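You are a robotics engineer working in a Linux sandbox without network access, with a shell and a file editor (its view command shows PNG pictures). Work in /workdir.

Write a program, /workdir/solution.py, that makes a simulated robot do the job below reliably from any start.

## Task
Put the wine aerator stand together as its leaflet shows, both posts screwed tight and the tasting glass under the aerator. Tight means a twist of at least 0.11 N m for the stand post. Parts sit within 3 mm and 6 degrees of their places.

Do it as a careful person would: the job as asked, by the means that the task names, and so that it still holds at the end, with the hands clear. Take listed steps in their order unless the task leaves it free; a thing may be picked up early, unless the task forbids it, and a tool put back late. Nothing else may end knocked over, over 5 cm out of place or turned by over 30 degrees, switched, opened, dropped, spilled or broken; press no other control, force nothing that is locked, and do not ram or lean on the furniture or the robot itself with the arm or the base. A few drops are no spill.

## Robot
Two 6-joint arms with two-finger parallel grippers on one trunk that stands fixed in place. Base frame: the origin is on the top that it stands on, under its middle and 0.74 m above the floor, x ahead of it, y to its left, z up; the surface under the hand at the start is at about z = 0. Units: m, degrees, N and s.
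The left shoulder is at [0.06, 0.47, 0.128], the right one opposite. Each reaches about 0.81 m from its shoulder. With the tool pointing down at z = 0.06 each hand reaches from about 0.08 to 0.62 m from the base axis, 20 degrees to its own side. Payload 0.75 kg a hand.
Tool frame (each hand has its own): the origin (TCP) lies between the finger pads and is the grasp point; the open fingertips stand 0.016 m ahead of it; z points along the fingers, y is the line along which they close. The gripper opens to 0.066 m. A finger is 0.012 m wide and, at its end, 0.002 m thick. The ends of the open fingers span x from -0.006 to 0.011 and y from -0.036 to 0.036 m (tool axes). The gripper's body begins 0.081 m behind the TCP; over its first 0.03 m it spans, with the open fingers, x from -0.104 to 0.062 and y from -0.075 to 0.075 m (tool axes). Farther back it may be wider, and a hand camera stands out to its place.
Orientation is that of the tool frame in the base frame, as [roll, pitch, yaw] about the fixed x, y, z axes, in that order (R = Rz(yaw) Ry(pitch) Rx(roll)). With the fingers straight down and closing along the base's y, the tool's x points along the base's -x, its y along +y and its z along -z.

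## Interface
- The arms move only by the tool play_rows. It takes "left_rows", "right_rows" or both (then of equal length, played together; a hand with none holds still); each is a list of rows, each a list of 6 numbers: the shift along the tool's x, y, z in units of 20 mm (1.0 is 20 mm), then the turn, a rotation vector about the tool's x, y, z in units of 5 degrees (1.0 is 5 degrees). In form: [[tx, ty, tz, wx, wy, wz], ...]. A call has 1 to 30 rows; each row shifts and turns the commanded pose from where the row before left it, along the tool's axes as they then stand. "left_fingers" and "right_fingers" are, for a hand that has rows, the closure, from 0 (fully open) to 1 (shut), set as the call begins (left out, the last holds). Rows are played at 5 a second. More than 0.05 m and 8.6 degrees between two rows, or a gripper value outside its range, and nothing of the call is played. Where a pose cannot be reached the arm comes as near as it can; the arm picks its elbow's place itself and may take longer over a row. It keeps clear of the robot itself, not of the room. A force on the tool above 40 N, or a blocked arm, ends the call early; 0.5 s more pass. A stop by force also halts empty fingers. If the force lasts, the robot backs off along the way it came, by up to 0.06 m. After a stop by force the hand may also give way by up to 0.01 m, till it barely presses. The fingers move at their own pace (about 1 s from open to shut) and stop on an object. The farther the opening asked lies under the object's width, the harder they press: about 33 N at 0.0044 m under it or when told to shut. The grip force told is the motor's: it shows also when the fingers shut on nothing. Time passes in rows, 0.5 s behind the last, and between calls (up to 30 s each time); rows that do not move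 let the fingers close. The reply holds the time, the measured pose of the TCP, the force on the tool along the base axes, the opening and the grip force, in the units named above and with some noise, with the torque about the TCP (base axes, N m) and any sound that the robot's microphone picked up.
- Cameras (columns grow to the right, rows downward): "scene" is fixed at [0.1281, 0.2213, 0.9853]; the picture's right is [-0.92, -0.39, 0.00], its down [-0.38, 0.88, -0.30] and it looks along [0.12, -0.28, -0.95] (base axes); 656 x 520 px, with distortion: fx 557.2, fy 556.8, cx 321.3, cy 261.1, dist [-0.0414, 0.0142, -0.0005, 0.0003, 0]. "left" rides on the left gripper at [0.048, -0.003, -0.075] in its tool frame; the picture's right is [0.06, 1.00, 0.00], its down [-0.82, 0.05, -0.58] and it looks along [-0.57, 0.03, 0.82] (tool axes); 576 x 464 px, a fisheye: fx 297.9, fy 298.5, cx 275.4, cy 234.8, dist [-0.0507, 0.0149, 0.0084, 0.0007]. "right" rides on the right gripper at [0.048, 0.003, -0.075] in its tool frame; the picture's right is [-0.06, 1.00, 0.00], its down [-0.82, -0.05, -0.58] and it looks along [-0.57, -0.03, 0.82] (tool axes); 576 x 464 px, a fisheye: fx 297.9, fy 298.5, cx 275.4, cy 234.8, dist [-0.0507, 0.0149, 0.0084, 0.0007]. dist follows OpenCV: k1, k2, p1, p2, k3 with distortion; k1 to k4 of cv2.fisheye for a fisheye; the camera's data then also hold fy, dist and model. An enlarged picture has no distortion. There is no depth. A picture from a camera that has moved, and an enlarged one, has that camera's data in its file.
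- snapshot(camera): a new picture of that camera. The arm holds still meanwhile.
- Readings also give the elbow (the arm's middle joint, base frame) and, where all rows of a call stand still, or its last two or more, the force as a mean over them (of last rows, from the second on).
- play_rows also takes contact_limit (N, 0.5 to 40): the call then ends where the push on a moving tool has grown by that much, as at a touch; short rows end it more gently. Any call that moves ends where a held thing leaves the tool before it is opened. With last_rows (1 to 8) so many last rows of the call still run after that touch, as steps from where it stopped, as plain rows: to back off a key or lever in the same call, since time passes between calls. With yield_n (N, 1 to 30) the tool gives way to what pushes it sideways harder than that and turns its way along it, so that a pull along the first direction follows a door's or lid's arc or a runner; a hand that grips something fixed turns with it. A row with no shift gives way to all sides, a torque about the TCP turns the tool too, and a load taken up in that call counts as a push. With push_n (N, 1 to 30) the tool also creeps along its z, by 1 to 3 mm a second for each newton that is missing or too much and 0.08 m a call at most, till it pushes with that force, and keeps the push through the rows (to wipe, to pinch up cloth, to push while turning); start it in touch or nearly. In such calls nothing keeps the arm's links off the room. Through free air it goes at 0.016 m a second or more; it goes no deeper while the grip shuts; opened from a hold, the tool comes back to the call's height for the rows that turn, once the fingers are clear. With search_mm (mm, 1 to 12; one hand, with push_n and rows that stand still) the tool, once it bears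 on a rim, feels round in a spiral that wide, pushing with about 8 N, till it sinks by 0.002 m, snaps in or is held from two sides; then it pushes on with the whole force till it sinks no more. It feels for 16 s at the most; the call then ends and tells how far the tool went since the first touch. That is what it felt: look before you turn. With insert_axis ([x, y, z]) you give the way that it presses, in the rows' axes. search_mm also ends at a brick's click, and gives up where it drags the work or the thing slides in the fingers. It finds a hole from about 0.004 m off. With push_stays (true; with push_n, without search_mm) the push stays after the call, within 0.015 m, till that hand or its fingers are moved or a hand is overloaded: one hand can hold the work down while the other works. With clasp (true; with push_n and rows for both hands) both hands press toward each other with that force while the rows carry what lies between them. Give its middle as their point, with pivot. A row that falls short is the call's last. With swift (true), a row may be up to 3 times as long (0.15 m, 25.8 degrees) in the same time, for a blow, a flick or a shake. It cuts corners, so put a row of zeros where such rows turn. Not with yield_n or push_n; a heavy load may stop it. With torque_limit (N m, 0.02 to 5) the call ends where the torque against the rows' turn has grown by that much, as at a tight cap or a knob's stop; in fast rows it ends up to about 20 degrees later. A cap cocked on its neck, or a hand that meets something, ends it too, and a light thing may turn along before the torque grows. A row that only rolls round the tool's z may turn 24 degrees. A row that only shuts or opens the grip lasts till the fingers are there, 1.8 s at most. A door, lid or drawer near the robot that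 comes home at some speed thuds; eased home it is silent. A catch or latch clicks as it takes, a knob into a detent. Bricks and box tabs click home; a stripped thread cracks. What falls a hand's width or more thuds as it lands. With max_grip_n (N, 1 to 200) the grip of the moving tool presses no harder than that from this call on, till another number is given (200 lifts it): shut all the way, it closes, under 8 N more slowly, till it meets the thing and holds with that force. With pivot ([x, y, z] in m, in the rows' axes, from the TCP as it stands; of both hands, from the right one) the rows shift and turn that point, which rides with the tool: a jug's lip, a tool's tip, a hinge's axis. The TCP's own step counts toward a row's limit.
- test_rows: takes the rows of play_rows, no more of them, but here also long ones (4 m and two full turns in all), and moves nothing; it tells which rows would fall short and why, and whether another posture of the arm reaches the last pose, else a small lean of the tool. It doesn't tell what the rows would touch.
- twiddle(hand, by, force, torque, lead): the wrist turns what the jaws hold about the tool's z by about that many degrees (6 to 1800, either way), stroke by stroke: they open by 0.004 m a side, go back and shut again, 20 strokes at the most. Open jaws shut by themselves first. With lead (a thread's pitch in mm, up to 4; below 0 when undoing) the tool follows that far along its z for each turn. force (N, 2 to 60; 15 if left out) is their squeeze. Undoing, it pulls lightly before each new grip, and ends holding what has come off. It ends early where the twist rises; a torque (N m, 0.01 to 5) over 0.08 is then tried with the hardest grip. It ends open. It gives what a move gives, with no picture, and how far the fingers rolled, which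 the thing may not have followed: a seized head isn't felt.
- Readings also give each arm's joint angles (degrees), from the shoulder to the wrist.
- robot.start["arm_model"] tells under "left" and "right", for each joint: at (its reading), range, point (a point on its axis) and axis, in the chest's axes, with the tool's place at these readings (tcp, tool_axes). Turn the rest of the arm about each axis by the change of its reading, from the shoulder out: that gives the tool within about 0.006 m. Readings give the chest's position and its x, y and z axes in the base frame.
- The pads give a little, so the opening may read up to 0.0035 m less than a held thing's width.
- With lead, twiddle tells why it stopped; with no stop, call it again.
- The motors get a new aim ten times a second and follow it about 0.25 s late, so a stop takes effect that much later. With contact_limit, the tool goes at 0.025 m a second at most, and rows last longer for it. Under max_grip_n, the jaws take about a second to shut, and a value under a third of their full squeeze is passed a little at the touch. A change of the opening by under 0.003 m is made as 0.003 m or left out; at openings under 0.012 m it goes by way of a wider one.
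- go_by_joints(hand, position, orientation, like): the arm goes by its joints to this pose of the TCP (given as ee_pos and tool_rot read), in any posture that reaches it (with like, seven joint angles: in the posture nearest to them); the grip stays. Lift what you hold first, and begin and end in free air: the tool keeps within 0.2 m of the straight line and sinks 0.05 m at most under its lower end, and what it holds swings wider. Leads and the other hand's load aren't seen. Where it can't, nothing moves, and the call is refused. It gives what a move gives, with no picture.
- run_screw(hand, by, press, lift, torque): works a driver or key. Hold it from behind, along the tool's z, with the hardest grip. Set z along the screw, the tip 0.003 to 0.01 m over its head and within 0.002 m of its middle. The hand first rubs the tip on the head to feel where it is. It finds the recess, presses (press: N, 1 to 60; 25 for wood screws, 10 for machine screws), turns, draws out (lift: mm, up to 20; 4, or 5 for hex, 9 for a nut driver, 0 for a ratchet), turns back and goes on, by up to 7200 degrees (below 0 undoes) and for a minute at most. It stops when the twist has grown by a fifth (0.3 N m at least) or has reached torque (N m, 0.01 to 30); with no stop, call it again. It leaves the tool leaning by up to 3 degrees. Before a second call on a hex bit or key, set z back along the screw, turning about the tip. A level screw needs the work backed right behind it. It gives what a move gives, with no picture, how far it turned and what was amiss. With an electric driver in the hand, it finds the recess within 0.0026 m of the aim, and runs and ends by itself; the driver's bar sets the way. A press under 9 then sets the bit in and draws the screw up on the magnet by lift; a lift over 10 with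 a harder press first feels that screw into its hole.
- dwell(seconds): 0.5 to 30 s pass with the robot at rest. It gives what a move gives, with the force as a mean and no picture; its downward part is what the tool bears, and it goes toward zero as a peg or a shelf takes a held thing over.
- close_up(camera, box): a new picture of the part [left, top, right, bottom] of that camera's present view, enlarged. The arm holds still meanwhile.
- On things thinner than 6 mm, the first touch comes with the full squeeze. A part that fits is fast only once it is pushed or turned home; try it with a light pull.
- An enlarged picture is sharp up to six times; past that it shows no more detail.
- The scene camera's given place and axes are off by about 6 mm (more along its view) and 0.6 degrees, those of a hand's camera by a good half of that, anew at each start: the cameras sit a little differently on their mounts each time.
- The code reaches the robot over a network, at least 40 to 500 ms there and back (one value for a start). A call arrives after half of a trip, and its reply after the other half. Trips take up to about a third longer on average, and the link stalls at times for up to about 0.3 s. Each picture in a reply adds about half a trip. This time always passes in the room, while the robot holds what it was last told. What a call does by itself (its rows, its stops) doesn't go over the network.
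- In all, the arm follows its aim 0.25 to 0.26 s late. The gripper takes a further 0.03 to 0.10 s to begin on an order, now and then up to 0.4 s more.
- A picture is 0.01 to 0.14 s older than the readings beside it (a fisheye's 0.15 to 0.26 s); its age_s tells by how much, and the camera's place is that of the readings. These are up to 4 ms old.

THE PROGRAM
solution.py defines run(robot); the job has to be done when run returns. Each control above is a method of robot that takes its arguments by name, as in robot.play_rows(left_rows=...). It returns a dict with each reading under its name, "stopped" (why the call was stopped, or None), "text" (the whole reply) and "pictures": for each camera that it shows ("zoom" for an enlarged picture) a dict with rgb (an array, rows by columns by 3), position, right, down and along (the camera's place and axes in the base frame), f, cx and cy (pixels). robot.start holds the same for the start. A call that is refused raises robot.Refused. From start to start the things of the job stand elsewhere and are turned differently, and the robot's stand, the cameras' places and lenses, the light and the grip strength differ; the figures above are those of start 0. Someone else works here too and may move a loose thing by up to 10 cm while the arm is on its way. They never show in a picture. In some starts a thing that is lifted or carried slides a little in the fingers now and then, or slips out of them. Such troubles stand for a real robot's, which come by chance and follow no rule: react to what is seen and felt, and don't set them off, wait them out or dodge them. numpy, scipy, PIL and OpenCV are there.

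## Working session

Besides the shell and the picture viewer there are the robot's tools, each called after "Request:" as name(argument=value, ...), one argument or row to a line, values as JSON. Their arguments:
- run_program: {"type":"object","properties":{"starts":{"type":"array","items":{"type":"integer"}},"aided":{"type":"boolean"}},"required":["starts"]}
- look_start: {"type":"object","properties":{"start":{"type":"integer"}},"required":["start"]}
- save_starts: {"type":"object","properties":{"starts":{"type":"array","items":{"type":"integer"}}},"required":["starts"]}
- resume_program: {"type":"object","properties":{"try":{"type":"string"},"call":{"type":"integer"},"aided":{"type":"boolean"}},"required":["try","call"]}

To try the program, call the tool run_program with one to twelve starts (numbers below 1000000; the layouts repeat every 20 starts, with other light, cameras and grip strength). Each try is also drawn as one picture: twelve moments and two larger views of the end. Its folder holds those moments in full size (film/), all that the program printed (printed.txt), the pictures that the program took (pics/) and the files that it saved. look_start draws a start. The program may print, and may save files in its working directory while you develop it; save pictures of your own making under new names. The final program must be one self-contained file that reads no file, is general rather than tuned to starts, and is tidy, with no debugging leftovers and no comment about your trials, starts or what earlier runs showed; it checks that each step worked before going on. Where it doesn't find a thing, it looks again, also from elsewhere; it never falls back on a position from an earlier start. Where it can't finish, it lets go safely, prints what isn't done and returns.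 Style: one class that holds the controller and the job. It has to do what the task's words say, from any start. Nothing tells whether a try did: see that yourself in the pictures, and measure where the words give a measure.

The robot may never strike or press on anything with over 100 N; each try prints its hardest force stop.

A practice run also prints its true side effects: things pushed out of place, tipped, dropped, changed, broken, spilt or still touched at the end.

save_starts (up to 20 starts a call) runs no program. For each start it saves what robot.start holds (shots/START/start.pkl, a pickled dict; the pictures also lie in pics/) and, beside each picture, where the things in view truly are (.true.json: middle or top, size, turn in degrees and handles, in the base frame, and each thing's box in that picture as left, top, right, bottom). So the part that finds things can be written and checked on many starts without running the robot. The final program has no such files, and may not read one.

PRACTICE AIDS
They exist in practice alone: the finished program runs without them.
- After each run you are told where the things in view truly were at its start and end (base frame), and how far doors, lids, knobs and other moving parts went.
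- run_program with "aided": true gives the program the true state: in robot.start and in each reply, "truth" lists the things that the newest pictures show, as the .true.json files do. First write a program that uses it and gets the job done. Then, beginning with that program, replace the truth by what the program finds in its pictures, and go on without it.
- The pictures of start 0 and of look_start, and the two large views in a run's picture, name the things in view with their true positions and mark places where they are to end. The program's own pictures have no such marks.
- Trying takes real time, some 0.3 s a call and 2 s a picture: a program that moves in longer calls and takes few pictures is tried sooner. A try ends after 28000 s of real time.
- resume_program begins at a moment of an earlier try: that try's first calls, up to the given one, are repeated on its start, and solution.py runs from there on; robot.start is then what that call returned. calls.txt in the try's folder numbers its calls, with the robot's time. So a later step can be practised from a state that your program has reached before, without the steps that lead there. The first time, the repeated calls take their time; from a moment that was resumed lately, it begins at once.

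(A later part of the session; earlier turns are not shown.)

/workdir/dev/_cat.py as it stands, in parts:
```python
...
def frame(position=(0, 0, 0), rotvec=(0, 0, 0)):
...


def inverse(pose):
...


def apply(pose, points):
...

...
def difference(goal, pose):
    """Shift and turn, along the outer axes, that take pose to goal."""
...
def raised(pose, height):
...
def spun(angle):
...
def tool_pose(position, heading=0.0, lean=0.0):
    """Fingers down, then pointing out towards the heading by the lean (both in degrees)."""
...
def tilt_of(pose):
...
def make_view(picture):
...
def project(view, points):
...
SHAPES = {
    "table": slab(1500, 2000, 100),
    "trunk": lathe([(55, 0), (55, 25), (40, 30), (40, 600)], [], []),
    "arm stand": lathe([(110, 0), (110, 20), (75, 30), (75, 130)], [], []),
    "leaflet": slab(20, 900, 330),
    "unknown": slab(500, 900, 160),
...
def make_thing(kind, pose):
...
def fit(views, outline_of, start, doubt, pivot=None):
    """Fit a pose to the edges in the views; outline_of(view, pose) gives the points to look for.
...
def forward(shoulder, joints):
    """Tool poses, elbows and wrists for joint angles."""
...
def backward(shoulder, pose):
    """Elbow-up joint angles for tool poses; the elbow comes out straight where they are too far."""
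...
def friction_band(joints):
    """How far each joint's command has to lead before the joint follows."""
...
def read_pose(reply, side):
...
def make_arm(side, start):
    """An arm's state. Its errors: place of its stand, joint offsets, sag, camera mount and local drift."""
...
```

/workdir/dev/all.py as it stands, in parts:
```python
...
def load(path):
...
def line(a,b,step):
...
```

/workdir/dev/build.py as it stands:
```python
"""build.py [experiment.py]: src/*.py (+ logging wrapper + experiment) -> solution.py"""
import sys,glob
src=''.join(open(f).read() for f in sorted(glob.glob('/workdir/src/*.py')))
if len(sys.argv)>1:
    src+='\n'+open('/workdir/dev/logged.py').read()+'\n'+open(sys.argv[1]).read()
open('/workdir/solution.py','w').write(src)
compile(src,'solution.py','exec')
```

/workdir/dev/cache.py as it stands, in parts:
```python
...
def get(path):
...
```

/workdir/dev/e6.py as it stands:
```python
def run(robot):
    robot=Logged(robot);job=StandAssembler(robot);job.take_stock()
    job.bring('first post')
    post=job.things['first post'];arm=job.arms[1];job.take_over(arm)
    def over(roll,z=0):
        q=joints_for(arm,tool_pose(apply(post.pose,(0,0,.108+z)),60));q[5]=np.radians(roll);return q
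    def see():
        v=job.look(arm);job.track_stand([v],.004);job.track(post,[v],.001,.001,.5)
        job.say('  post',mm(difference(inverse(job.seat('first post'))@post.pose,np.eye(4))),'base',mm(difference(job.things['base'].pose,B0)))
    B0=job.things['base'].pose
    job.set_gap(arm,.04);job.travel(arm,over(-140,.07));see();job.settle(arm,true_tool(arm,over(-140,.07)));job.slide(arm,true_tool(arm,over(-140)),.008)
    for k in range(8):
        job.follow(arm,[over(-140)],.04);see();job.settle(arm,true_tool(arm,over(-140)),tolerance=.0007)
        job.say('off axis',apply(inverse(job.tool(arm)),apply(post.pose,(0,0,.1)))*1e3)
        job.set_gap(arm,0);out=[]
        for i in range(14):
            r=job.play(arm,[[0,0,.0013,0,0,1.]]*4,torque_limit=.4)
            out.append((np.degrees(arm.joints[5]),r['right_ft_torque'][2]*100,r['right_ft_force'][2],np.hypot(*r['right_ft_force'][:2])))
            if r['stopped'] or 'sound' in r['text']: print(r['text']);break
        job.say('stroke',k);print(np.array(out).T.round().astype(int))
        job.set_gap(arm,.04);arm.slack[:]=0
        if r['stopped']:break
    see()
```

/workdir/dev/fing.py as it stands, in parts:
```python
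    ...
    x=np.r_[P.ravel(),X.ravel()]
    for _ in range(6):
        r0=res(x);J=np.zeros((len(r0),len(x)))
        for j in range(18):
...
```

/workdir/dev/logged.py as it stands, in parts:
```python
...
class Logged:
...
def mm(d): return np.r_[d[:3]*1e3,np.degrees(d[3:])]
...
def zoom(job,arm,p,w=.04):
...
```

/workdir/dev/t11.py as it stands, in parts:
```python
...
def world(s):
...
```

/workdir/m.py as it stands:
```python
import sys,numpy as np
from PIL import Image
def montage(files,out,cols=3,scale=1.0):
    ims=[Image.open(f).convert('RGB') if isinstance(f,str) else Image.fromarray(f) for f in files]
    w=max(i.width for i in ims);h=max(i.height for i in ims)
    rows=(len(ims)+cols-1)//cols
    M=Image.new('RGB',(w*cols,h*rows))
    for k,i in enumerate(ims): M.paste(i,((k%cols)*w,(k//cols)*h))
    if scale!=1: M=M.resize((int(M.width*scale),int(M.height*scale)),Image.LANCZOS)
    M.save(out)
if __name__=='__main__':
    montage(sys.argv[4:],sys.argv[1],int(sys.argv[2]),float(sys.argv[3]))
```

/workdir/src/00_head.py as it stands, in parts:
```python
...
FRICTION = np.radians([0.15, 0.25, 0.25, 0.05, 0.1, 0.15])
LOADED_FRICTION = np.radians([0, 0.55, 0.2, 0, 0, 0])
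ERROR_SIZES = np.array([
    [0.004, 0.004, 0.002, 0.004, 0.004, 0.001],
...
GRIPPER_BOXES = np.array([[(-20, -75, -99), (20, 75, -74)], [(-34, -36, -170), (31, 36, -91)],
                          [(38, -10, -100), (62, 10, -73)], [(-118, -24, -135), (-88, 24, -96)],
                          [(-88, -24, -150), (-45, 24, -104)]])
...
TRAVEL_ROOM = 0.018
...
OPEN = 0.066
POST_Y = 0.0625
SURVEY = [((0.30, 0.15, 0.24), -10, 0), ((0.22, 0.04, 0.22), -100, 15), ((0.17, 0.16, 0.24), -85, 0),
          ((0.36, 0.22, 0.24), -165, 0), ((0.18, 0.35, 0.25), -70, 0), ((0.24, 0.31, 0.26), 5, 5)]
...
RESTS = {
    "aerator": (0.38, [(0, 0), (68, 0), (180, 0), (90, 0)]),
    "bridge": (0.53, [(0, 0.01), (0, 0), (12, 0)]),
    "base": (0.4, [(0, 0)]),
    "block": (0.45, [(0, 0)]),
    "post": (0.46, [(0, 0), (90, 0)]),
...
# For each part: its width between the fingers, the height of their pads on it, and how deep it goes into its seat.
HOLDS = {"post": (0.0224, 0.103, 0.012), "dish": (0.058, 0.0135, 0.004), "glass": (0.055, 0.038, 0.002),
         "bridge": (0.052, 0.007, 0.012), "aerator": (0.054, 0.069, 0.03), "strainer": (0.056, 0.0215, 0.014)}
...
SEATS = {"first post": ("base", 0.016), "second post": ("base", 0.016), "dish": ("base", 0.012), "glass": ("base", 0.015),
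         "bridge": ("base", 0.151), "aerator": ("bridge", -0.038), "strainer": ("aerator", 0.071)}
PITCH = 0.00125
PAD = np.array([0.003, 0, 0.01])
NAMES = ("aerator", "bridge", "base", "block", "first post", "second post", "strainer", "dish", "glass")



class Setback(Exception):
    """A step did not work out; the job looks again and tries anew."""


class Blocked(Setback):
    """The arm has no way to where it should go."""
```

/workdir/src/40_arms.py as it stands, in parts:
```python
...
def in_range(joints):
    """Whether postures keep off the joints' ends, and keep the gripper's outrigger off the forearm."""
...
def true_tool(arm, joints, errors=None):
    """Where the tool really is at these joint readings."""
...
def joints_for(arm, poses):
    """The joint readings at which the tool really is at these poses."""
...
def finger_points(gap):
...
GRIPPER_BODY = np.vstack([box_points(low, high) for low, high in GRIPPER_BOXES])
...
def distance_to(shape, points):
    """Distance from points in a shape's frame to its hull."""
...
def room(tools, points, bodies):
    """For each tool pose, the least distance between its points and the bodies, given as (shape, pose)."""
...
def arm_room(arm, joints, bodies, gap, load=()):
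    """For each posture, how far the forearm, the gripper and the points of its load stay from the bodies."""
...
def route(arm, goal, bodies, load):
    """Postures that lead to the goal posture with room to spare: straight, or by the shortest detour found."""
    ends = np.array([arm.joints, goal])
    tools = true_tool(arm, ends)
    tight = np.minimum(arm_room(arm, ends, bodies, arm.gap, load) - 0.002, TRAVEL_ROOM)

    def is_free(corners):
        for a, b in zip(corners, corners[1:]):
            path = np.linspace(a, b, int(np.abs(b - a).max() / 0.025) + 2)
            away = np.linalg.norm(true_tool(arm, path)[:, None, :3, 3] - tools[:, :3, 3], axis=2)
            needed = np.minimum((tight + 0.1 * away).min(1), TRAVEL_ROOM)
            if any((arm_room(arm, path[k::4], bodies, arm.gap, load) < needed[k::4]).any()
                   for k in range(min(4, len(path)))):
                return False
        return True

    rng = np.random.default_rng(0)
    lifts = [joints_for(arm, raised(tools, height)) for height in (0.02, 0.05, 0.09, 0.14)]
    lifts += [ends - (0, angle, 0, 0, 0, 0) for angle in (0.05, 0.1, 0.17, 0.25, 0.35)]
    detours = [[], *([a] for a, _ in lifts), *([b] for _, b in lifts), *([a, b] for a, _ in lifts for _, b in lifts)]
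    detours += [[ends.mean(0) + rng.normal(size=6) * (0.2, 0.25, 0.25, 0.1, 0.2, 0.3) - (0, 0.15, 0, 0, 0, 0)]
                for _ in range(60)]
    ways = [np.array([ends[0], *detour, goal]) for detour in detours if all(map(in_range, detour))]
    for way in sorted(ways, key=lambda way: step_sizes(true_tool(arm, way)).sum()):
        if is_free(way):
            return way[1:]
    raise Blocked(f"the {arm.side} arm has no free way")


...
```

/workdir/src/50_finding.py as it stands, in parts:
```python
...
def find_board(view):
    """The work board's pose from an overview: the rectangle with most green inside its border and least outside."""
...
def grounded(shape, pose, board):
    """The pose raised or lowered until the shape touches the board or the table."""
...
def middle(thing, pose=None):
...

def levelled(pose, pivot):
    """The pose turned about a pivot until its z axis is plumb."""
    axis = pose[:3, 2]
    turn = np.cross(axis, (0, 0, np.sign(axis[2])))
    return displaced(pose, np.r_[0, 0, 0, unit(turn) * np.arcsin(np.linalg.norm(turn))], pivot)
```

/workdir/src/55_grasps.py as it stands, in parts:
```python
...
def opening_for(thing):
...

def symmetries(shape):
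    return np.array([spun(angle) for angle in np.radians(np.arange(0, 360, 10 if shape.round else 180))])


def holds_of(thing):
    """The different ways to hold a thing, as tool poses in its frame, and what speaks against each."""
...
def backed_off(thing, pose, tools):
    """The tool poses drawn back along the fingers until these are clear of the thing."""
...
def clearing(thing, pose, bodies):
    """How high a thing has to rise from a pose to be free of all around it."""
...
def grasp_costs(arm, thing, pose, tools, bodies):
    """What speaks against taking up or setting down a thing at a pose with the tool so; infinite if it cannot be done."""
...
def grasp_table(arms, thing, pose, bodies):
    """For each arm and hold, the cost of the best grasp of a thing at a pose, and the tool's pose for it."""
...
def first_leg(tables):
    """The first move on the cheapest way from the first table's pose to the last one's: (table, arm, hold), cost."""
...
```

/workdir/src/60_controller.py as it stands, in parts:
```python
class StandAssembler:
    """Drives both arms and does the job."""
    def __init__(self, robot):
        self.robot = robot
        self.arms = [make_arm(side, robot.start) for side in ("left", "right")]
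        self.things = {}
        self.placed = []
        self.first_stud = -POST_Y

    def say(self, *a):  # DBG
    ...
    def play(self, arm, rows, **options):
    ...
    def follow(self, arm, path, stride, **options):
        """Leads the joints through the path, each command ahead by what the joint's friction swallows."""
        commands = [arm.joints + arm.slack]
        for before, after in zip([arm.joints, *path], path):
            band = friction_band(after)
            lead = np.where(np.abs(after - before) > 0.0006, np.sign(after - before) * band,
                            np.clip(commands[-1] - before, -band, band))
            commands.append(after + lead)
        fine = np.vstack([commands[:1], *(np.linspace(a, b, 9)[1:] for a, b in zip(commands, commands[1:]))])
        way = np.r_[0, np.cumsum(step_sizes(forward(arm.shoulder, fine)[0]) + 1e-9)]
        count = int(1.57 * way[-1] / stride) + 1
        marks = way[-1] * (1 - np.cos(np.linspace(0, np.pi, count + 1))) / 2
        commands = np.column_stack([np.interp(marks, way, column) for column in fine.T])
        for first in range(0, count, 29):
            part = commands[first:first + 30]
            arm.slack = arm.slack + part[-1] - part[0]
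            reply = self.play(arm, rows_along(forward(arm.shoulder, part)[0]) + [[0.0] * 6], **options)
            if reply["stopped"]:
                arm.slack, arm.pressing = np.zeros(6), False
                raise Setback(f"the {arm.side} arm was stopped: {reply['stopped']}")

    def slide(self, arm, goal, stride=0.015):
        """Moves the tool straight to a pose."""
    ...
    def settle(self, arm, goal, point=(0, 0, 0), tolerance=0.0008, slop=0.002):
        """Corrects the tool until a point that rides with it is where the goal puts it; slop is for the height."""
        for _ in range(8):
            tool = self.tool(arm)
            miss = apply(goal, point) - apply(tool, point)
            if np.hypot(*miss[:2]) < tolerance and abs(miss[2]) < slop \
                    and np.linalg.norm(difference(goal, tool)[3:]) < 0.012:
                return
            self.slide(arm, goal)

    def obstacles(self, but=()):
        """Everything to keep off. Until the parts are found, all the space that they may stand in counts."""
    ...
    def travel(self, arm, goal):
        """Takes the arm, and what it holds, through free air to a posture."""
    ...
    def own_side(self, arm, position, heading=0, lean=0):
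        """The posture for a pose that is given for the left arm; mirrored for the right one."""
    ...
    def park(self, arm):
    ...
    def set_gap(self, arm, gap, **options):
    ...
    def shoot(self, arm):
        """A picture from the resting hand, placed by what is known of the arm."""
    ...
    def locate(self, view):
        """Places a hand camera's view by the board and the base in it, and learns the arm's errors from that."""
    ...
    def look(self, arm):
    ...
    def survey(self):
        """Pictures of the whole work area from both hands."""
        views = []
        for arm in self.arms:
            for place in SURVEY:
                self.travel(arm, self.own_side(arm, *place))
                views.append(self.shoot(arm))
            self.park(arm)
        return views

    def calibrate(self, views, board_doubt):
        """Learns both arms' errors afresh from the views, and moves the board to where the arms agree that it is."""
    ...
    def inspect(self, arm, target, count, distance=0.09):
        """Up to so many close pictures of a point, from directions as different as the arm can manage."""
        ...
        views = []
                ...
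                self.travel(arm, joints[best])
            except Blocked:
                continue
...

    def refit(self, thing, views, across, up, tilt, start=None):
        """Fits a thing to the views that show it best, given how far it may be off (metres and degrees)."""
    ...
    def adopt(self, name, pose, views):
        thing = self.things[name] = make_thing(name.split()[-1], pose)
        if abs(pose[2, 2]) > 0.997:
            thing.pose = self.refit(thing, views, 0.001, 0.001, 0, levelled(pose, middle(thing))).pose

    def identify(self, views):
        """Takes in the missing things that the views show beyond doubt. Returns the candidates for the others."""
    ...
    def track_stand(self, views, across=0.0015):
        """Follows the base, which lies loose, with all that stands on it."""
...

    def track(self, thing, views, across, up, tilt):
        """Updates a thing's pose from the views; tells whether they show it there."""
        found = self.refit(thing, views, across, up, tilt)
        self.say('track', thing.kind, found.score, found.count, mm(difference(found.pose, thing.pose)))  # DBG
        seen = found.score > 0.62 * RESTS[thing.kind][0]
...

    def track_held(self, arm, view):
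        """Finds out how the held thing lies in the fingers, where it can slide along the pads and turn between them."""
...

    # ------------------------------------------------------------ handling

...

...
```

View /workdir/runs/016_start3/film.png

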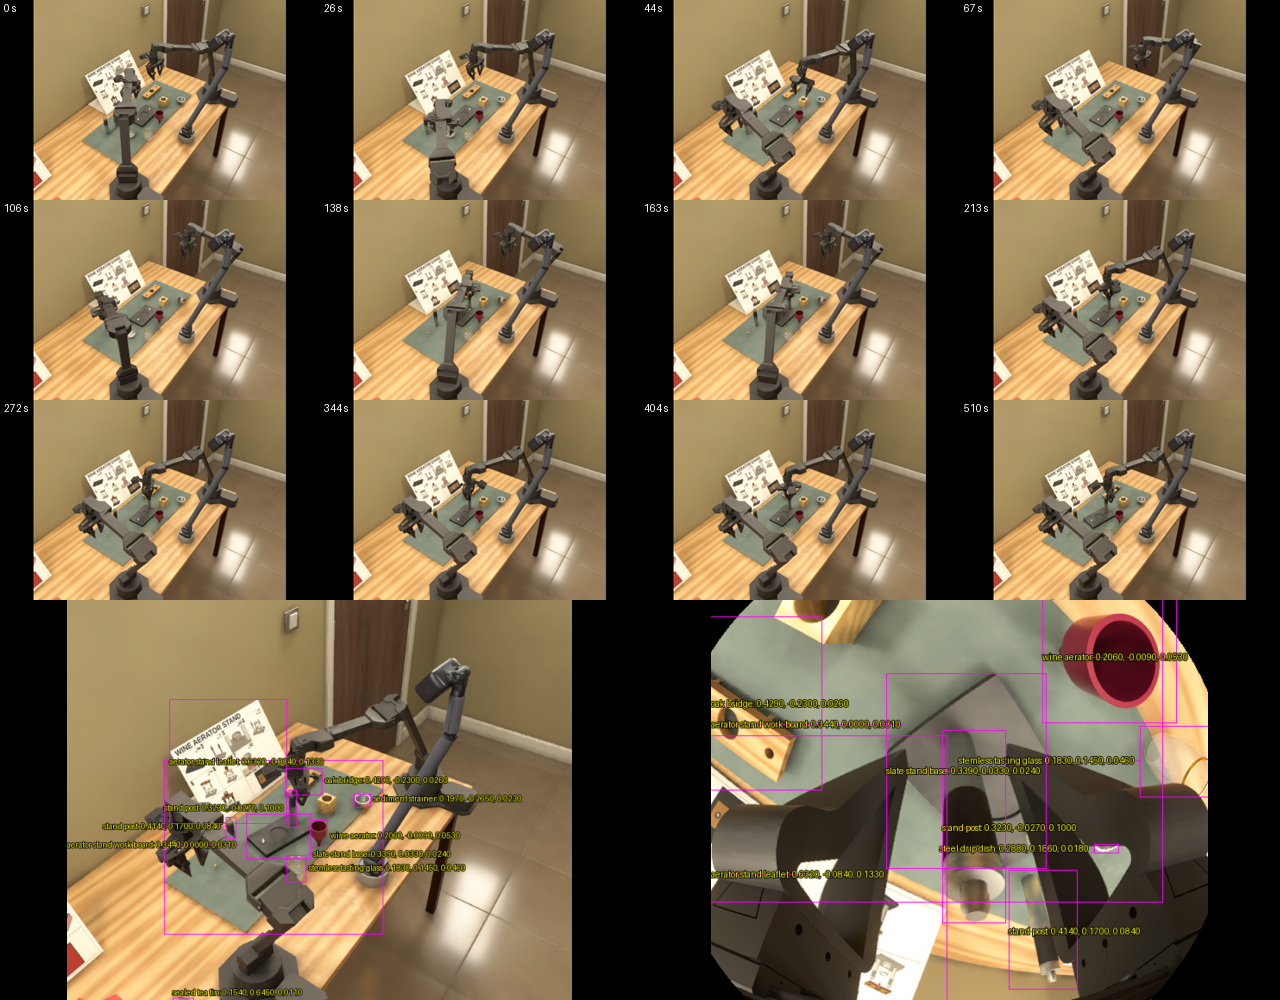

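```bash
cd /workdir
cat > dev/fine.py <<'EOF'
from lib import *
L=load(sys.argv[1]+'/log.pkl');side=sys.argv[2];a,b=int(sys.argv[3]),int(sys.argv[4])
arm=make_arm(side,L[0][2]);C=read_pose(L[0][2],side);q0=backward(arm.shoulder,C);c0=q0
for i,e in enumerate(L):
    if e[0]!='play_rows':continue
    for r in e[1].get(side+'_rows',[]): C=C@frame(np.array(r[:3])*.02,np.radians(np.array(r[3:])*5))
    q=backward(arm.shoulder,read_pose(e[2],side));c=backward(arm.shoulder,C)
    if a<=i<=b and np.abs(c-c0).max()>1e-5: print(i,'dc',np.degrees(c-c0),'dq',np.degrees(q-q0),'lag',np.degrees(c-q))
    q0,c0=q,c
print(np.degrees(friction_band(q)))
EOF
cd dev && python3 fine.py ../runs/016_start3 left 43 94 | sed 's/  */ /g'
```

```text
43 dc [ 0.42 -0.94 -0.03 -0.46 -0.58 0.48] dq [ 0.17 0.1 -0. -0.37 -0.69 0.92] lag [ 0.11 -0.52 0.26 0.6 -0.06 -0.45]
44 dc [ 0.24 -0.17 -0.03 -0.09 0.2 -0.43] dq [ 0.11 -0.24 0.14 0.03 -0.09 -0.49] lag [ 0.24 -0.44 0.09 0.48 0.23 -0.4 ]
45 dc [ 0.33 7.83 3.15 -0.03 -9.85 -0. ] dq [ 0.62 6.87 2.99 -0.56 -9.74 0.48] lag [-0.05 0.52 0.25 1.01 0.13 -0.89]
46 dc [-0.38 0.05 -0.83 0.5 0.2 -0.46] dq [-0.01 0.13 0.02 0.59 0.23 -0.17] lag [-0.43 0.43 -0.6 0.92 0.1 -1.17]
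47 dc [-0.39 -1.04 -0.12 -0.08 -0.2 -0.31] dq [-0.39 0.08 -0.29 0.04 0.01 -0.5 ] lag [-0.43 -0.69 -0.44 0.81 -0.11 -0.98]
49 dc [-0.05 -1.81 -3.61 -0.1 5.26 0.23] dq [-0.08 -1.62 -3.36 0.04 5.28 -0.11] lag [-0.4 -0.79 -0.71 0.67 0. -0.64]
52 dc [-32.18 39.46 -61.82 0.52 24.42 -0.43] dq [-32.49 38.45 -61.88 1.33 24.62 -1.25] lag [-0.1 0.25 -0.64 -0.13 -0.15 0.17]
55 dc [ 0.36 -1.76 3.68 -0.95 -2.98 0.34] dq [-0.01 -0.03 1.96 -0.88 -2.22 0.39] lag [ 0.28 -1.4 0.93 -0.19 -0.74 0.12]
58 dc [ 0.25 -1.21 1.91 -0.07 -0.91 -0.34] dq [ 0.04 -1.07 2.32 -0.01 -1.45 0.03] lag [ 0.47 -1.5 0.46 -0.26 -0.17 -0.26]
59 dc [ 0.2 -0.13 -0.84 -0.06 0.56 -0.14] dq [ 0.16 -0.01 -0.42 -0.01 0.73 -0.32] lag [ 0.51 -1.62 0.03 -0.3 -0.34 -0.08]
60 dc [ 0.04 -0.11 -0.04 -0.05 -0.2 0.3 ] dq [ 0.19 -0.04 -0.16 -0.05 0. 0.19] lag [ 0.36 -1.69 0.16 -0.3 -0.55 0.02]
61 dc [-0.3 -0.06 0.83 0.01 -0.16 -0.02] dq [-0. -0.05 0.22 -0. -0.27 -0. ] lag [ 0.06 -1.7 0.77 -0.29 -0.43 0.01]
62 dc [-0.15 -0.03 -0.84 0.01 0.19 -0.02] dq [ 0.01 -0.04 -0.13 -0. 0.28 0.01] lag [-0.1 -1.69 0.06 -0.28 -0.52 -0.01]
63 dc [-0.16 0.03 0.83 0.01 -0.19 -0.02] dq [-0.07 -0.18 0.25 0.02 -0.38 -0.08] lag [-0.2 -1.48 0.64 -0.29 -0.33 0.04]
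64 dc [-0.09 1.4 -0.87 -0.01 0.21 0.05] dq [-0.04 0.13 -0.37 -0.12 0.53 0.09] lag [-0.25 -0.21 0.14 -0.18 -0.66 0.01]
65 dc [-0.05 0.08 0.83 0.11 -0.32 -0.03] dq [-0.03 -0.1 0.14 0.08 -0.34 0.05] lag [-0.28 -0.03 0.82 -0.15 -0.64 -0.08]
66 dc [-0.02 0.14 0.37 0.03 -0.34 -0.28] dq [-0.21 -0.01 0.95 0.14 -0.73 -0.14] lag [-0.09 0.13 0.25 -0.26 -0.24 -0.21]
67 dc [ 0.3 -0.06 0.77 -0.1 -0.71 0.03] dq [ 0.08 -0.06 0.31 -0.13 -0.95 0.09] lag [ 0.14 0.13 0.71 -0.23 -0. -0.27]
68 dc [-0. -0.04 0.74 0.03 -0.7 -0.06] dq [ 0. -0.02 0.05 0.08 -0.33 -0.31] lag [ 0.13 0.11 1.39 -0.28 -0.37 -0.03]
71 dc [ 0.05 -4.26 3.67 -0. -3.59 0.28] dq [ 0.03 -2.83 4.95 -0.12 -3.62 0.04] lag [ 0.15 -1.32 0.12 -0.16 -0.34 0.21]
74 dc [ 0.08 1.33 -0.33 0.1 -0.4 0.09] dq [ 0.01 -0.02 0.03 0.17 -0.71 0.04] lag [ 0.22 0.05 -0.27 -0.23 -0.02 0.25]
75 dc [ 0.07 0.07 -0.21 -0.1 0.5 0.05] dq [-0.02 0.02 -0.04 0.11 0.42 -0.05] lag [ 0.31 0.11 -0.43 -0.44 0.06 0.34]
76 dc [ 0.09 0.04 1.5 -0.19 -0.92 0.08] dq [ 0.04 0.05 0.4 -0.4 -0.35 0.06] lag [ 0.36 0.09 0.67 -0.23 -0.51 0.36]
77 dc [-0. -0.01 0.71 0.11 -0.71 -0.01] dq [ 0.06 -0.08 0.33 -0.06 -0.74 0.17] lag [ 0.3 0.17 1.04 -0.07 -0.47 0.18]
78 dc [-0. 0.03 0.68 0.01 -0.7 -0.31] dq [-0.02 -0.09 0.3 0.11 -0.82 -0.06] lag [ 0.31 0.28 1.43 -0.17 -0.36 -0.08]
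81 dc [-0.38 -3.96 2.63 0.39 -2.89 -0.1 ] dq [-0.05 -2.14 3.58 0.33 -2.94 0.09] lag [-0.01 -1.54 0.48 -0.1 -0.3 -0.27]
84 dc [-0.05 -0.27 0.5 0.29 -0.63 -0.45] dq [ 0. -0.24 0.5 0. -0.45 -0.28] lag [-0.07 -1.54 0.46 0.19 -0.47 -0.44]
85 dc [-0.05 -0.03 -0. 0.29 -0.17 -0.17] dq [-0.05 -0.23 0.45 0.79 -0.62 -0.64] lag [-0.08 -1.34 0. -0.31 -0.02 0.04]
86 dc [-0.01 1.38 -0.87 -0.51 0.45 0.48] dq [-0.04 -0.07 -0.15 -0.53 0.52 0.18] lag [-0.05 0.11 -0.71 -0.29 -0.09 0.33]
87 dc [ 0.03 0.27 -0.31 0.03 -0.2 0.3 ] dq [ 0.04 0.02 -0.22 0.05 -0.01 0.11] lag [-0.07 0.36 -0.81 -0.31 -0.28 0.52]
88 dc [-0.02 0.27 1.04 -0.01 -0.35 0.17] dq [-0.02 0.26 0.13 -0.05 -0.61 0.64] lag [-0.06 0.37 0.1 -0.28 -0.02 0.05]
89 dc [ 0.01 0.03 0.6 0.1 -0.64 -0.32] dq [-0. 0.32 0.27 0.01 -0.19 -0.01] lag [-0.05 0.08 0.43 -0.18 -0.47 -0.27]
90 dc [ 0.02 -1.35 0.63 -0. -0.65 -0.02] dq [ 0.01 -0.06 0.47 -0.11 -0.41 0.05] lag [-0.04 -1.21 0.59 -0.07 -0.72 -0.33]
91 dc [ 0. 0.06 0.57 0.01 -0.63 -0.02] dq [ 0.01 -0.03 0.28 -0. -0.36 0. ] lag [-0.04 -1.12 0.87 -0.06 -0.99 -0.36]
92 dc [-0. 0.06 0.56 0.01 -0.62 -0.02] dq [ 0.04 -0.06 0.64 0.03 -0.58 -0.08] lag [-0.08 -0.99 0.79 -0.08 -1.03 -0.3 ]
93 dc [-0.04 1.47 0.5 0.02 -0.59 -0.02] dq [-0.05 -0.31 0.62 0.24 -0.62 -0.16] lag [-0.08 0.78 0.67 -0.3 -1.01 -0.17]
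[0.15 0.35 0.41 0.05 0.1 0.15]
```

```bash
cd /workdir && python3 - <<'EOF'
p='src/00_head.py';s=open(p).read()
s=s[:s.index('class Setback')].rstrip()+'\n'
s=s.replace('"post": (0.0224, 0.103, 0.012)','"post": (0.0224, 0.097, 0.013)')
s=s.replace("ERROR_SIZES = np","DEAD_BAND = np.radians([0.04, 0.1, 0.06, 0.04, 0.04, 0.1])\nERROR_SIZES = np")
s=s.replace("PITCH = 0.00125\n","PITCH = 0.001\nSCREW_HEIGHT = 0.112\nTIGHT = 0.16\n")
open(p,'w').write(s)
p='src/40_arms.py';s=open(p).read()
s=s.replace('raise Blocked(','raise RuntimeError(')
open(p,'w').write(s)
p='src/55_grasps.py';s=open(p).read()
s+='''

def spare_poses(thing, board, bodies):
    """Poses on free patches of the board in which a thing can be set down, to be taken up again another way."""
    spots = apply(board, np.mgrid[-0.13:0.1:0.01, -0.34:0.34:0.01, 0:1].reshape(3, -1).T + (0, 0, SHAPES["board"].height))
    standing = [(shape, pose) for shape, pose in bodies if shape is not SHAPES["board"] and shape is not SHAPES["table"]]
    space = np.min([distance_to(shape, apply(inverse(pose), spots + (0, 0, z)))
                    for shape, pose in standing for z in (0.01, 0.07)], 0)
    merit = np.where(space > thing.shape.reach + 0.008, space - 0.1 * np.abs(spots[:, 1]), -np.inf)
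    turns = [] if thing.kind == "aerator" else [np.eye(4)] if thing.shape.round else [np.eye(4), spun(np.pi / 2)]
    if thing.kind in ("glass", "aerator", "post") and (tilt_of(thing.pose) > 30 or not turns):
        lying = frame(rotvec=(0, np.radians(RESTS[thing.kind][1][1][0]), 0))
        turns += [spun(heading) @ lying for heading in np.arange(6) * np.pi / 3]
    poses = []
    while np.isfinite(merit).any() and len(poses) < 5 * len(turns):
        spot = spots[merit.argmax()]
        merit[np.linalg.norm(spots - spot, axis=1) < 0.1] = -np.inf
        poses += [grounded(thing.shape, frame(spot) @ turn @ frame((0, 0, -thing.shape.height / 2)), board) for turn in turns]
    return poses


def rolled(arm, pose, roll):
    """The posture for a tool pose, turned about the fingers until the last joint stands at this angle."""
    for _ in range(3):
        pose = pose @ spun(roll - joints_for(arm, pose)[5])
    return joints_for(arm, pose)
'''
open(p,'w').write(s)
p='src/60_controller.py';s=open(p).read()
s=s.replace('raise Setback(','raise RuntimeError(').replace('except Blocked:','except RuntimeError:')
s=s.replace("np.abs(after - before) > 0.0006","np.abs(after - before) > DEAD_BAND")
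s=s.replace("        for _ in range(8):\n            tool = self.tool(arm)","        for _ in range(6):\n            tool = self.tool(arm)")
s=s.replace('''            for place in SURVEY:
                self.travel(arm, self.own_side(arm, *place))
                views.append(self.shoot(arm))
''','''            for place in SURVEY:
                goal = self.own_side(arm, *place)
                if arm_room(arm, goal[None], self.obstacles(), arm.gap)[0] > TRAVEL_ROOM:
                    self.travel(arm, goal)
                    views.append(self.shoot(arm))
''')
s=s[:s.index('    # ------------------------------------------------------------ handling')]
s+='''    def search(self, views):
        """Finds the missing things in the views, with a closer look at whatever only might be one of them."""
        for name, found in self.identify(views).items():
            for candidate in found[:2]:
                if name not in self.things and candidate.score > 0.17:
                    spot = middle(make_thing(name.split()[-1], candidate.pose))
                    arm = self.arms[int(spot[1] < 0)]
                    self.take_over(arm)
                    views = views + self.inspect(arm, spot, 3, 0.14)
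                    self.identify(views)

    def take_stock(self):
        """Calibrates the arms on the board and finds everything on it."""
        views = self.survey()
        self.calibrate(views, 0.02)
        self.calibrate(views, 0)
        self.search(views)
        self.calibrate(views, 0)
        for name in set(NAMES) & set(self.things):
            self.track(self.things[name], views, 0.001, 0.001, 0 if is_plumb(self.things[name].pose) else 1)

    def look_again(self):
        """Goes over the work area anew: confirms what is known, and searches for what is not."""
        views = [self.locate(view) for view in self.survey()]
        for name in set(self.things) - {"board", *self.placed}:
            thing = self.things[name]
            if not self.track(thing, views, 0.003, 0.001, 0 if is_plumb(thing.pose) else 3):
                del self.things[name]
        self.search(views)

    # ------------------------------------------------------------ handling

    def seat(self, name):
        support, height = SEATS[name]
        across = {"first post": self.first_stud, "second post": -self.first_stud}.get(name, 0)
        return self.things[support].pose @ frame((0, across, height))

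    def is_seated(self, name):
        """Whether a part, as last seen, sits in its seat; a post rests a little high until it is screwed down."""
        thing = self.things[name]
        pose = inverse(self.seat(name)) @ thing.pose
        self.say('SEAT', name, pose[:3, 3] * 1e3, tilt_of(pose), np.degrees(np.arctan2(pose[1, 0], pose[0, 0])))  # DBG
        square = thing.shape.round or abs(pose[1, 0]) < 0.03
        return square and tilt_of(pose) < 3 and np.hypot(*pose[:2, 3]) < 0.002 \\
            and pose[2, 3] < (0.0085 if thing.kind == "post" else 0.003)

    def take_over(self, arm):
        for other in self.arms:
            if other is not arm:
                self.park(other)

    def pick(self, arm, name, tool):
        """Takes up a thing with the tool at about this pose, and lifts it free."""
        thing = self.things[name]
        grip = inverse(tool) @ thing.pose
        self.take_over(arm)
        self.set_gap(arm, opening_for(thing))
        self.travel(arm, joints_for(arm, backed_off(thing, thing.pose, tool)))
        if not self.track(thing, [self.look(arm)], 0.003, 0.0003, 0 if is_plumb(thing.pose) else 2):
            del self.things[name]
            raise RuntimeError(f"the {name} is not where it was")
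        tool = thing.pose @ inverse(grip)
        self.settle(arm, backed_off(thing, thing.pose, tool), PAD, 0.0012, 0.003)
        self.slide(arm, tool, 0.008)
        self.settle(arm, tool, PAD, 0.001, 0.0012)
        self.say('at grasp', mm(difference(self.tool(arm), tool)))  # DBG
        self.set_gap(arm, 0)
        self.say('gap', arm.gap)  # DBG
        if not has_hold(arm, thing):
            self.set_gap(arm, opening_for(thing))
            self.slide(arm, backed_off(thing, thing.pose, tool), 0.008)
            del self.things[name]
            raise RuntimeError(f"the fingers did not close on the {name} properly")
        height = clearing(thing, thing.pose, self.obstacles(but=[thing]))
        arm.held, arm.grip = thing, inverse(self.tool(arm)) @ thing.pose
        arm.grip[1, 3] -= apply(arm.grip, (0, 0, HOLDS[thing.kind][1]))[1]
        self.slide(arm, raised(self.tool(arm), height), 0.008)
        self.track_held(arm, self.look(arm))

    def carry(self, arm, poses):
        """Takes the held thing to above the handiest of these poses; returns that one, turned as the thing will be."""
        thing, bodies = arm.held, self.obstacles(but=[arm.held])
        options = np.array([pose @ symmetries(thing.shape) for pose in poses])
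        costs = np.array([grasp_costs(arm, thing, turns[0], turns @ inverse(arm.grip), bodies) for turns in options])
        if not np.isfinite(costs).any():
            raise RuntimeError(f"the {thing.kind} cannot be set down the way it is held")
        pose = options.reshape(-1, 4, 4)[costs.argmin()]
        self.travel(arm, joints_for(arm, raised(pose @ inverse(arm.grip), clearing(thing, pose, bodies))))
        return pose

    def lower(self, arm, goal):
        """Lets the held thing down in small steps, until it bears. Returns how far above the goal it stays."""
        def height():
            return (self.tool(arm) @ arm.grip - goal @ arm.grip)[2, 3]

        arm.pressing = True
        for aim in np.linspace(height(), -0.003, int(height() / 0.003) + 3)[1:]:
            before = height()
            self.slide(arm, raised(goal, aim))
            self.say('  lower', round(aim * 1e3, 1), (self.tool(arm) @ arm.grip - goal @ arm.grip)[:3, 3] * 1e3)  # DBG
            if height() > aim + 0.0035 and height() > before - 0.001:
                break
        return height()

    def put(self, arm, name):
        """Sets the held part into its seat, and lets go of it once it is seen to sit there."""
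        def sight():
            view = self.look(arm)
            self.track_stand([view])
            if support is not self.things["base"]:
                self.track(support, [view], 0.001, 0, 0)
            self.track_held(arm, view)
            return self.seat(name) @ turn @ inverse(arm.grip)

        support, depth = self.things[SEATS[name][0]], HOLDS[arm.held.kind][2]
        turn = inverse(self.seat(name)) @ self.carry(arm, [self.seat(name)])
        goal = sight()
        for _ in range(8):
            self.slide(arm, raised(goal, depth + 0.007), 0.008)
            arm.pressing = False
            goal = sight()
            self.settle(arm, raised(goal, depth + 0.004), arm.grip[:3, 3], 0.0007)
            if self.lower(arm, goal) < max(depth - 0.003, 0.005):
                goal = sight()
                if self.is_seated(name):
                    return self.let_go(arm)
        self.slide(arm, raised(goal, depth + 0.015), 0.008)
        arm.pressing = False
        raise RuntimeError(f"the {name} does not go into its seat")

    def set_down(self, arm, poses):
        """Rests the held thing at one of these poses, and sees how it stays."""
        thing, pose = arm.held, self.carry(arm, poses)
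        self.track_held(arm, self.look(arm))
        goal = pose @ inverse(arm.grip)
        self.settle(arm, raised(goal, HOLDS[thing.kind][2] + 0.005), arm.grip[:3, 3], 0.001)
        self.lower(arm, goal)
        self.let_go(arm)
        self.track(thing, [self.look(arm)], 0.003, 0.001, 0 if is_plumb(pose) else 4,
                   levelled(thing.pose, middle(thing)) if is_plumb(pose) else None)

    def let_go(self, arm):
        """Eases off, opens the fingers and draws them back."""
        thing = arm.held
        self.follow(arm, [arm.joints], 0.008)
        thing.pose = self.tool(arm) @ arm.grip
        self.set_gap(arm, opening_for(thing))
        arm.held, arm.pressing = None, False
        self.slide(arm, backed_off(thing, thing.pose, self.tool(arm)), 0.008)

    def resting_places(self, thing):
        poses = spare_poses(thing, self.things["board"].pose, self.obstacles(but=[thing]))
        if thing.kind == "aerator" and "block" in self.things:
            poses.append(raised(self.things["block"].pose, 0.002))
        return poses

    def bring(self, name):
        """Moves a part into its seat or, where no grasp suits both ends, to a place from which one does."""
        thing = self.things[name]
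        bodies = self.obstacles(but=[thing])
        here, there = (grasp_table(self.arms, thing, pose, bodies) for pose in (thing.pose, self.seat(name)))
        (stop, side, hold), cost = first_leg([here, there])
        if cost > (here.costs.min() + there.costs.min()) + 3.2:
            stops = [grasp_table(self.arms, thing, pose, bodies) for pose in self.resting_places(thing)]
            (stop, side, hold), cost = first_leg([here, *stops, there])
        self.say('PLAN', name, 'LR'[side], 180 - tilt_of(holds_of(thing)[0][hold]), cost, stop is there or (stop.pose[:3, 3], tilt_of(stop.pose)))  # DBG
        if not np.isfinite(cost):
            del self.things[name]
            raise RuntimeError(f"no hand can take the {name} to its place")
        arm = self.arms[side]
        self.pick(arm, name, here.tools[side, hold])
        if stop is not there:
            return self.set_down(arm, [stop.pose])
        self.put(arm, name)
        view = self.look(arm)
        self.track_stand([view])
        if not self.track(thing, [view], 0.0015, 0.0007, 1.5):
            del self.things[name]
            raise RuntimeError(f"the {name} did not stay in its seat")

    # ------------------------------------------------------------ screwing

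    def twist(self, arm, degrees, sink):
        """Rolls the tool the tightening way while it sinks. Returns the torque that the wrist is left with."""
        count = int(degrees / 8) + 1
        reply = self.play(arm, [[0.0, 0.0, sink / 0.02 / count, 0.0, 0.0, degrees / 5 / count]] * count)
        arm.slack[5] = FRICTION[5]
        if reply["stopped"]:
            raise RuntimeError(f"the {arm.side} hand was stopped while turning: {reply['stopped']}")
        return float(np.dot(reply[f"{arm.side}_ft_torque"], self.tool(arm)[:3, 2]))

    def stroke(self, arm, end, friction):
        """Turns the gripped post until the wrist is at its end. Tells whether the post got tight on the way."""
        twists = [0.0, 0.0]
        while arm.joints[5] < end - 0.1 and np.mean(twists[-3:]) < TIGHT and min(twists[-6:]) < 0.1:
            stiff = twists[-1] > 0.1
            degrees = min(10 if stiff else 30, np.degrees(end - arm.joints[5]))
            twists.append(self.twist(arm, degrees, 0.001 if stiff else PITCH * degrees / 360) - friction)
        self.say('stroke', friction, np.array(twists[2:]))  # DBG
        return np.mean(twists[-3:]) > TIGHT or min(twists[-6:]) > 0.1 and np.mean(twists[-6:]) > 0.13

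    def screw(self, name):
        """Screws down a post that stands on its stud, stroke by stroke, with the wrist's axis on the post's."""
        def grasp():
            return tool_pose(apply(post.pose, (0, 0, SCREW_HEIGHT)))

        def sight():
            view = self.look(arm)
            self.track_stand([view], 0.003)
            post.pose = self.seat(name)
            if not self.track(post, [view], 0.001, 0.002, 0.3):
                raise RuntimeError(f"the {name} is no longer on its stud")

        post = self.things[name]
        arm = min(self.arms, key=lambda arm: np.linalg.norm(arm.shoulder - post.pose[:3, 3]))
        rolls = np.radians(np.arange(-145, 146, 5))
        rolls = [roll for roll in rolls if in_range(rolled(arm, grasp(), roll))]
        if not rolls:
            raise RuntimeError(f"no hand reaches over the {name}")
        self.take_over(arm)
        self.set_gap(arm, opening_for(post))
        self.travel(arm, rolled(arm, backed_off(post, post.pose, grasp()), rolls[0] + 0.5))
        sight()
        self.slide(arm, true_tool(arm, rolled(arm, grasp(), rolls[0] + 0.5)), 0.008)
        friction = np.mean([self.twist(arm, 10, 0) for _ in range(5)])
        tight = False
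        for _ in range(9):
            self.follow(arm, [rolled(arm, grasp(), rolls[0])], 0.04)
            sight()
            self.settle(arm, true_tool(arm, rolled(arm, grasp(), rolls[0])), PAD * (0, 0, 1), 0.0008, 0.004)
            self.set_gap(arm, 0)
            tight = has_hold(arm, post) and self.stroke(arm, rolls[-1], friction)
            self.set_gap(arm, opening_for(post))
            if tight:
                break
        self.slide(arm, backed_off(post, post.pose, self.tool(arm)), 0.008)
        sight()
        if not tight or not self.is_seated(name):
            raise RuntimeError(f"the {name} does not get tight")
        post.pose = self.seat(name)

    # ------------------------------------------------------------ the job

    def advance(self):
        """Does the next thing that the leaflet asks for."""
        name = list(SEATS)[len(self.placed)]
        if set(NAMES) - {"block"} - set(self.things) and not self.searched:
            self.searched = True
            return self.look_again()
        self.searched = False
        if not {"base", name} <= set(self.things):
            raise RuntimeError(f"the {name if 'base' in self.things else 'base'} is nowhere to be seen")
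        if not self.placed and not self.first_stud:
            self.first_stud = -POST_Y * np.sign(apply(inverse(self.things["base"].pose), self.things[name].pose[:3, 3])[1])
        if not self.is_seated(name):
            self.bring(name)
        if self.is_seated(name):
            if self.things[name].kind == "post":
                self.screw(name)
            self.placed.append(name)

    def recover(self):
        """Brings both hands, empty and open, out of the way."""
        for arm in self.arms:
            self.play(arm, [[0.0] * 6] * 3)
            arm.pressing = False
            if arm.held and has_hold(arm, arm.held):
                self.slide(arm, raised(self.tool(arm), 0.015), 0.008)
                self.set_down(arm, self.resting_places(arm.held))
            elif arm.held:
                self.things = {name: thing for name, thing in self.things.items() if thing is not arm.held}
                arm.held = None
            if arm.gap < 0.03:
                self.set_gap(arm, 0.04)
            if arm_room(arm, arm.joints[None], self.obstacles(), arm.gap)[0] < TRAVEL_ROOM:
                self.slide(arm, self.tool(arm) @ frame((0, 0, -0.05)), 0.008)
            self.park(arm)

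    def work(self):
        self.things["board"] = make_thing("board", find_board(make_view(self.robot.start["pictures"]["scene"])).pose)
        self.take_stock()
        trouble = None
        for _ in range(30):
            try:
                if trouble:
                    self.recover()
                trouble = None
                if len(self.placed) == len(SEATS):
                    break
                self.advance()
            except (RuntimeError, self.robot.Refused) as error:
                trouble = error
                self.say('TROUBLE', error)  # DBG
        self.recover()
        print("Not done:", [name for name in SEATS if name not in self.placed], trouble)
'''
s=s.replace("self.first_stud = -POST_Y\n","self.first_stud = 0.0\n        self.searched = False\n",1)
s=s.replace('''    def track(self, thing, views, across, up, tilt):''','''    def track(self, thing, views, across, up, tilt, start=None):''').replace("found = self.refit(thing, views, across, up, tilt)\n","found = self.refit(thing, views, across, up, tilt, start)\n")
s=s.replace("if abs(pose[2, 2]) > 0.997:","if is_plumb(pose):")
open(p,'w').write(s)
p='src/50_finding.py';s=open(p).read()
s=s.replace('def levelled(','''def is_plumb(pose):
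    return abs(pose[2, 2]) > 0.997


def levelled(''')
open(p,'w').write(s)
p='src/55_grasps.py';s=open(p).read()
s=s.replace('def symmetries(','''def has_hold(arm, thing):
    return abs(arm.gap + 0.0015 - HOLDS[thing.kind][0]) < 0.004


def symmetries(''')
open(p,'w').write(s)
open('dev/main.py','w').write('''def run(robot):
    StandAssembler(Logged(robot)).work()
''')
EOF
python3 dev/build.py dev/main.py && cat > dev/t12.py <<'EOF'
from t11 import *
job=world(3);B=job.things['base'].pose
job.things['first post'].pose=B@frame((0,-POST_Y,.016));job.things['second post'].pose=B@frame((0,POST_Y,.016))
th=job.things['dish'];bod=job.obstacles(but=[th]);seat=B@frame((0,0,.012))
posts=[(job.things[n].shape,job.things[n].pose) for n in('first post','second post')]
for lean in range(0,71,10):
  for arm in job.arms:
    tools=np.array([seat@spun(np.radians(a))@tool_pose((0,0,.0135),90,lean)@frame(-PAD) for a in range(0,360,2)])
    q=joints_for(arm,tools);ok=in_range(q);back=backed_off(th,seat,tools)
    r=np.min([room(t,np.vstack([GRIPPER_BODY,*finger_points(OPEN)]),posts) for t in(tools,back,raised(tools,.028))],0)
    i=np.argmax(np.where(ok,r,-1));print(lean,arm.side,2*i,round(r[i]*1e3,1),np.degrees(q[i]).round(),'floor',room(tools[i:i+1],np.vstack(finger_points(OPEN)),[(SHAPES['base'],B)])*1e3)
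EOF
cd dev && python3 t12.py
```

```text
0 left 144 2.0 [-61.  43.  60.  -0.  78.  65.] floor [3.5]
0 right 36 2.0 [ 61.  43.  59.   0.  78. -65.] floor [3.5]
10 left 0 0.0 [ -62.   51.   45.    5.   93. -152.] floor [2.55]
10 right 0 0.0 [ 59.  36.  72.   6.  64. -33.] floor [2.55]
20 left 142 0.0 [-54.  38.  70. -21.  68.  82.] floor [1.81]
20 right 8 0.0 [ 56.  32.  81.  17.  53. -51.] floor [1.81]
30 left 98 0.0 [-51.  57.  37. -26. 101. 119.] floor [1.3]
30 right 0 0.0 [ 54.  28.  92.  28.  39. -54.] floor [1.3]
40 left 270 0.3 [-74.  35.  82.  46.  59. -98.] floor [1.05]
40 right 270 0.3 [ 74.  35.  82. -46.  59.  98.] floor [1.05]
50 left 270 5.0 [ -77.   37.   85.   59.   61. -109.] floor [1.05]
50 right 270 5.0 [ 77.  37.  85. -59.  61. 109.] floor [1.05]
60 left 270 7.8 [ -80.   39.   87.   70.   65. -119.] floor [1.3]
60 right 270 7.8 [ 80.  39.  87. -70.  65. 119.] floor [1.3]
70 left 270 9.4 [ -82.   43.   88.   80.   71. -128.] floor [1.81]
70 right 270 9.4 [ 82.  43.  88. -80.  71. 128.] floor [1.81]
```

```bash
cd /workdir && cat > dev/e7.py <<'EOF'
def run(robot):
    robot=Logged(robot);job=StandAssembler(robot)
    job.things['board']=make_thing('board',find_board(make_view(robot.start['pictures']['scene'])).pose)
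    views=job.survey();job.calibrate(views,.02);job.calibrate(views,0)
    L,R=job.arms;out=[]
    job.travel(L,joints_for(L,tool_pose((.30,.12,.27),-90,70)))
    for roll in(0,90,-90,45):
        job.travel(R,joints_for(R,tool_pose((.30,-.10,.19),roll,0)))
        job.look(R);v=job.look(L);T=job.tool(R);z=zoom(job,L,apply(T,(-.03,0,-.11)),.085)['pictures']['zoom']
        zv=make_view(z);zv.pose=v.pose@inverse(make_view(dict(robot.start['pictures']['left'],**{k:z[k] for k in()})).pose)@zv.pose
        out.append((v.pose,v.joints,T,z,robot.last['left_ee_pos'],robot.last['left_tool_rot']) if 'left_ee_pos' in robot.last else (v.pose,v.joints,T,z))
    pickle.dump((out,L.mount,L.shoulder),open('grip.pkl','wb'))
EOF
python3 dev/build.py dev/e7.py
```

```text
(no output)
```

Request:
run_program(
  starts=[4],
  aided=true,
)

```text
start 4: the program ran to its end; ended at 104 s after 64 calls; force stops 0; side effects: none; picture: runs/017_start4/film.png
truly, at the start (base frame, m): steel drip dish middle [0.186, 0.18, 0.018], turned 21.0 degrees; stemless tasting glass middle [0.234, 0.085, 0.046], turned -170.0 degrees; oak bridge middle [0.429, -0.28, 0.026], turned -90.0 degrees; wine aerator middle [0.216, -0.113, 0.053], turned 51.0 degrees; sediment strainer middle [0.244, -0.33, 0.023], turned -56.0 degrees; stand post middle [0.414, 0.12, 0.084], turned -90.0 degrees; stand post middle [0.414, 0.205, 0.084], turned -90.0 degrees; slate stand base middle [0.324, -0.05, 0.024], turned -90.0 degrees; aerator stand work board middle [0.344, -0.05, 0.031], turned -90.0 degrees; aerator stand leaflet middle [0.63, -0.033, 0.133], turned -88.0 degrees
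truly, at the end (base frame, m): steel drip dish middle [0.186, 0.18, 0.018], turned 21.0 degrees; stemless tasting glass middle [0.234, 0.085, 0.046], turned -170.0 degrees; oak bridge middle [0.429, -0.28, 0.026], turned -90.0 degrees; wine aerator middle [0.216, -0.113, 0.053], turned 51.0 degrees; sediment strainer middle [0.244, -0.33, 0.023], turned -56.0 degrees; stand post middle [0.414, 0.12, 0.084], turned -90.0 degrees; stand post middle [0.414, 0.205, 0.084], turned -90.0 degrees; slate stand base middle [0.324, -0.05, 0.024], turned -90.0 degrees; aerator stand work board middle [0.344, -0.05, 0.031], turned -90.0 degrees; aerator stand leaflet middle [0.63, -0.033, 0.133], turned -88.0 degrees
```

```bash
cd /workdir/dev && cat > t13.py <<'EOF'
from lib import *
out,mount,sh=pickle.load(open('/workdir/runs/017_start4/grip.pkl','rb'));ims=[]
for pose,q,T,z,*_ in out:
    v=make_view(z);nom=forward(sh,q)[0]@mount;v.pose=pose@inverse(nom)@v.pose
    im=np.uint8(255*(v.rgb/255)**.55).copy()
    for lo,hi in GRIPPER_BOXES:
        C=np.array([(x,y,zz) for x in(lo[0],hi[0]) for y in(lo[1],hi[1]) for zz in(lo[2],hi[2])])/1e3;P=project(v,apply(T,C))
        for i in range(8):
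            for b in(1,2,4):
                if not i&b: cv2.line(im,tuple(map(int,P[i])),tuple(map(int,P[i|b])),(0,200,0),1,cv2.LINE_AA)
    for sgn in(1,-1):
        c=np.array([sgn*50.6+3,sgn*36.7]);
        for r,z0,z1 in((11,10,-115),(4.8,-115,-127)):
            for zz in(z0,z1):
                P=project(v,apply(T,np.array([(c[0]+r*np.cos(a),c[1]+r*np.sin(a),zz) for a in np.linspace(0,6.28,30)])/1e3));cv2.polylines(im,[np.int32(P)],False,(255,0,0),1,cv2.LINE_AA)
    ims.append(im);print(im.shape,apply(inverse(T),pose[:3,3])*1e3)
montage(ims,'/workdir/v/a.png',2,1.2)
EOF
python3 t13.py
```

```text
(576, 576, 3) [  1.38 307.21 -60.61]
(576, 576, 3) [-306.07    5.32  -57.49]
(576, 576, 3) [307.41   1.95 -52.57]
(576, 576, 3) [-214.22  219.55  -54.82]
```

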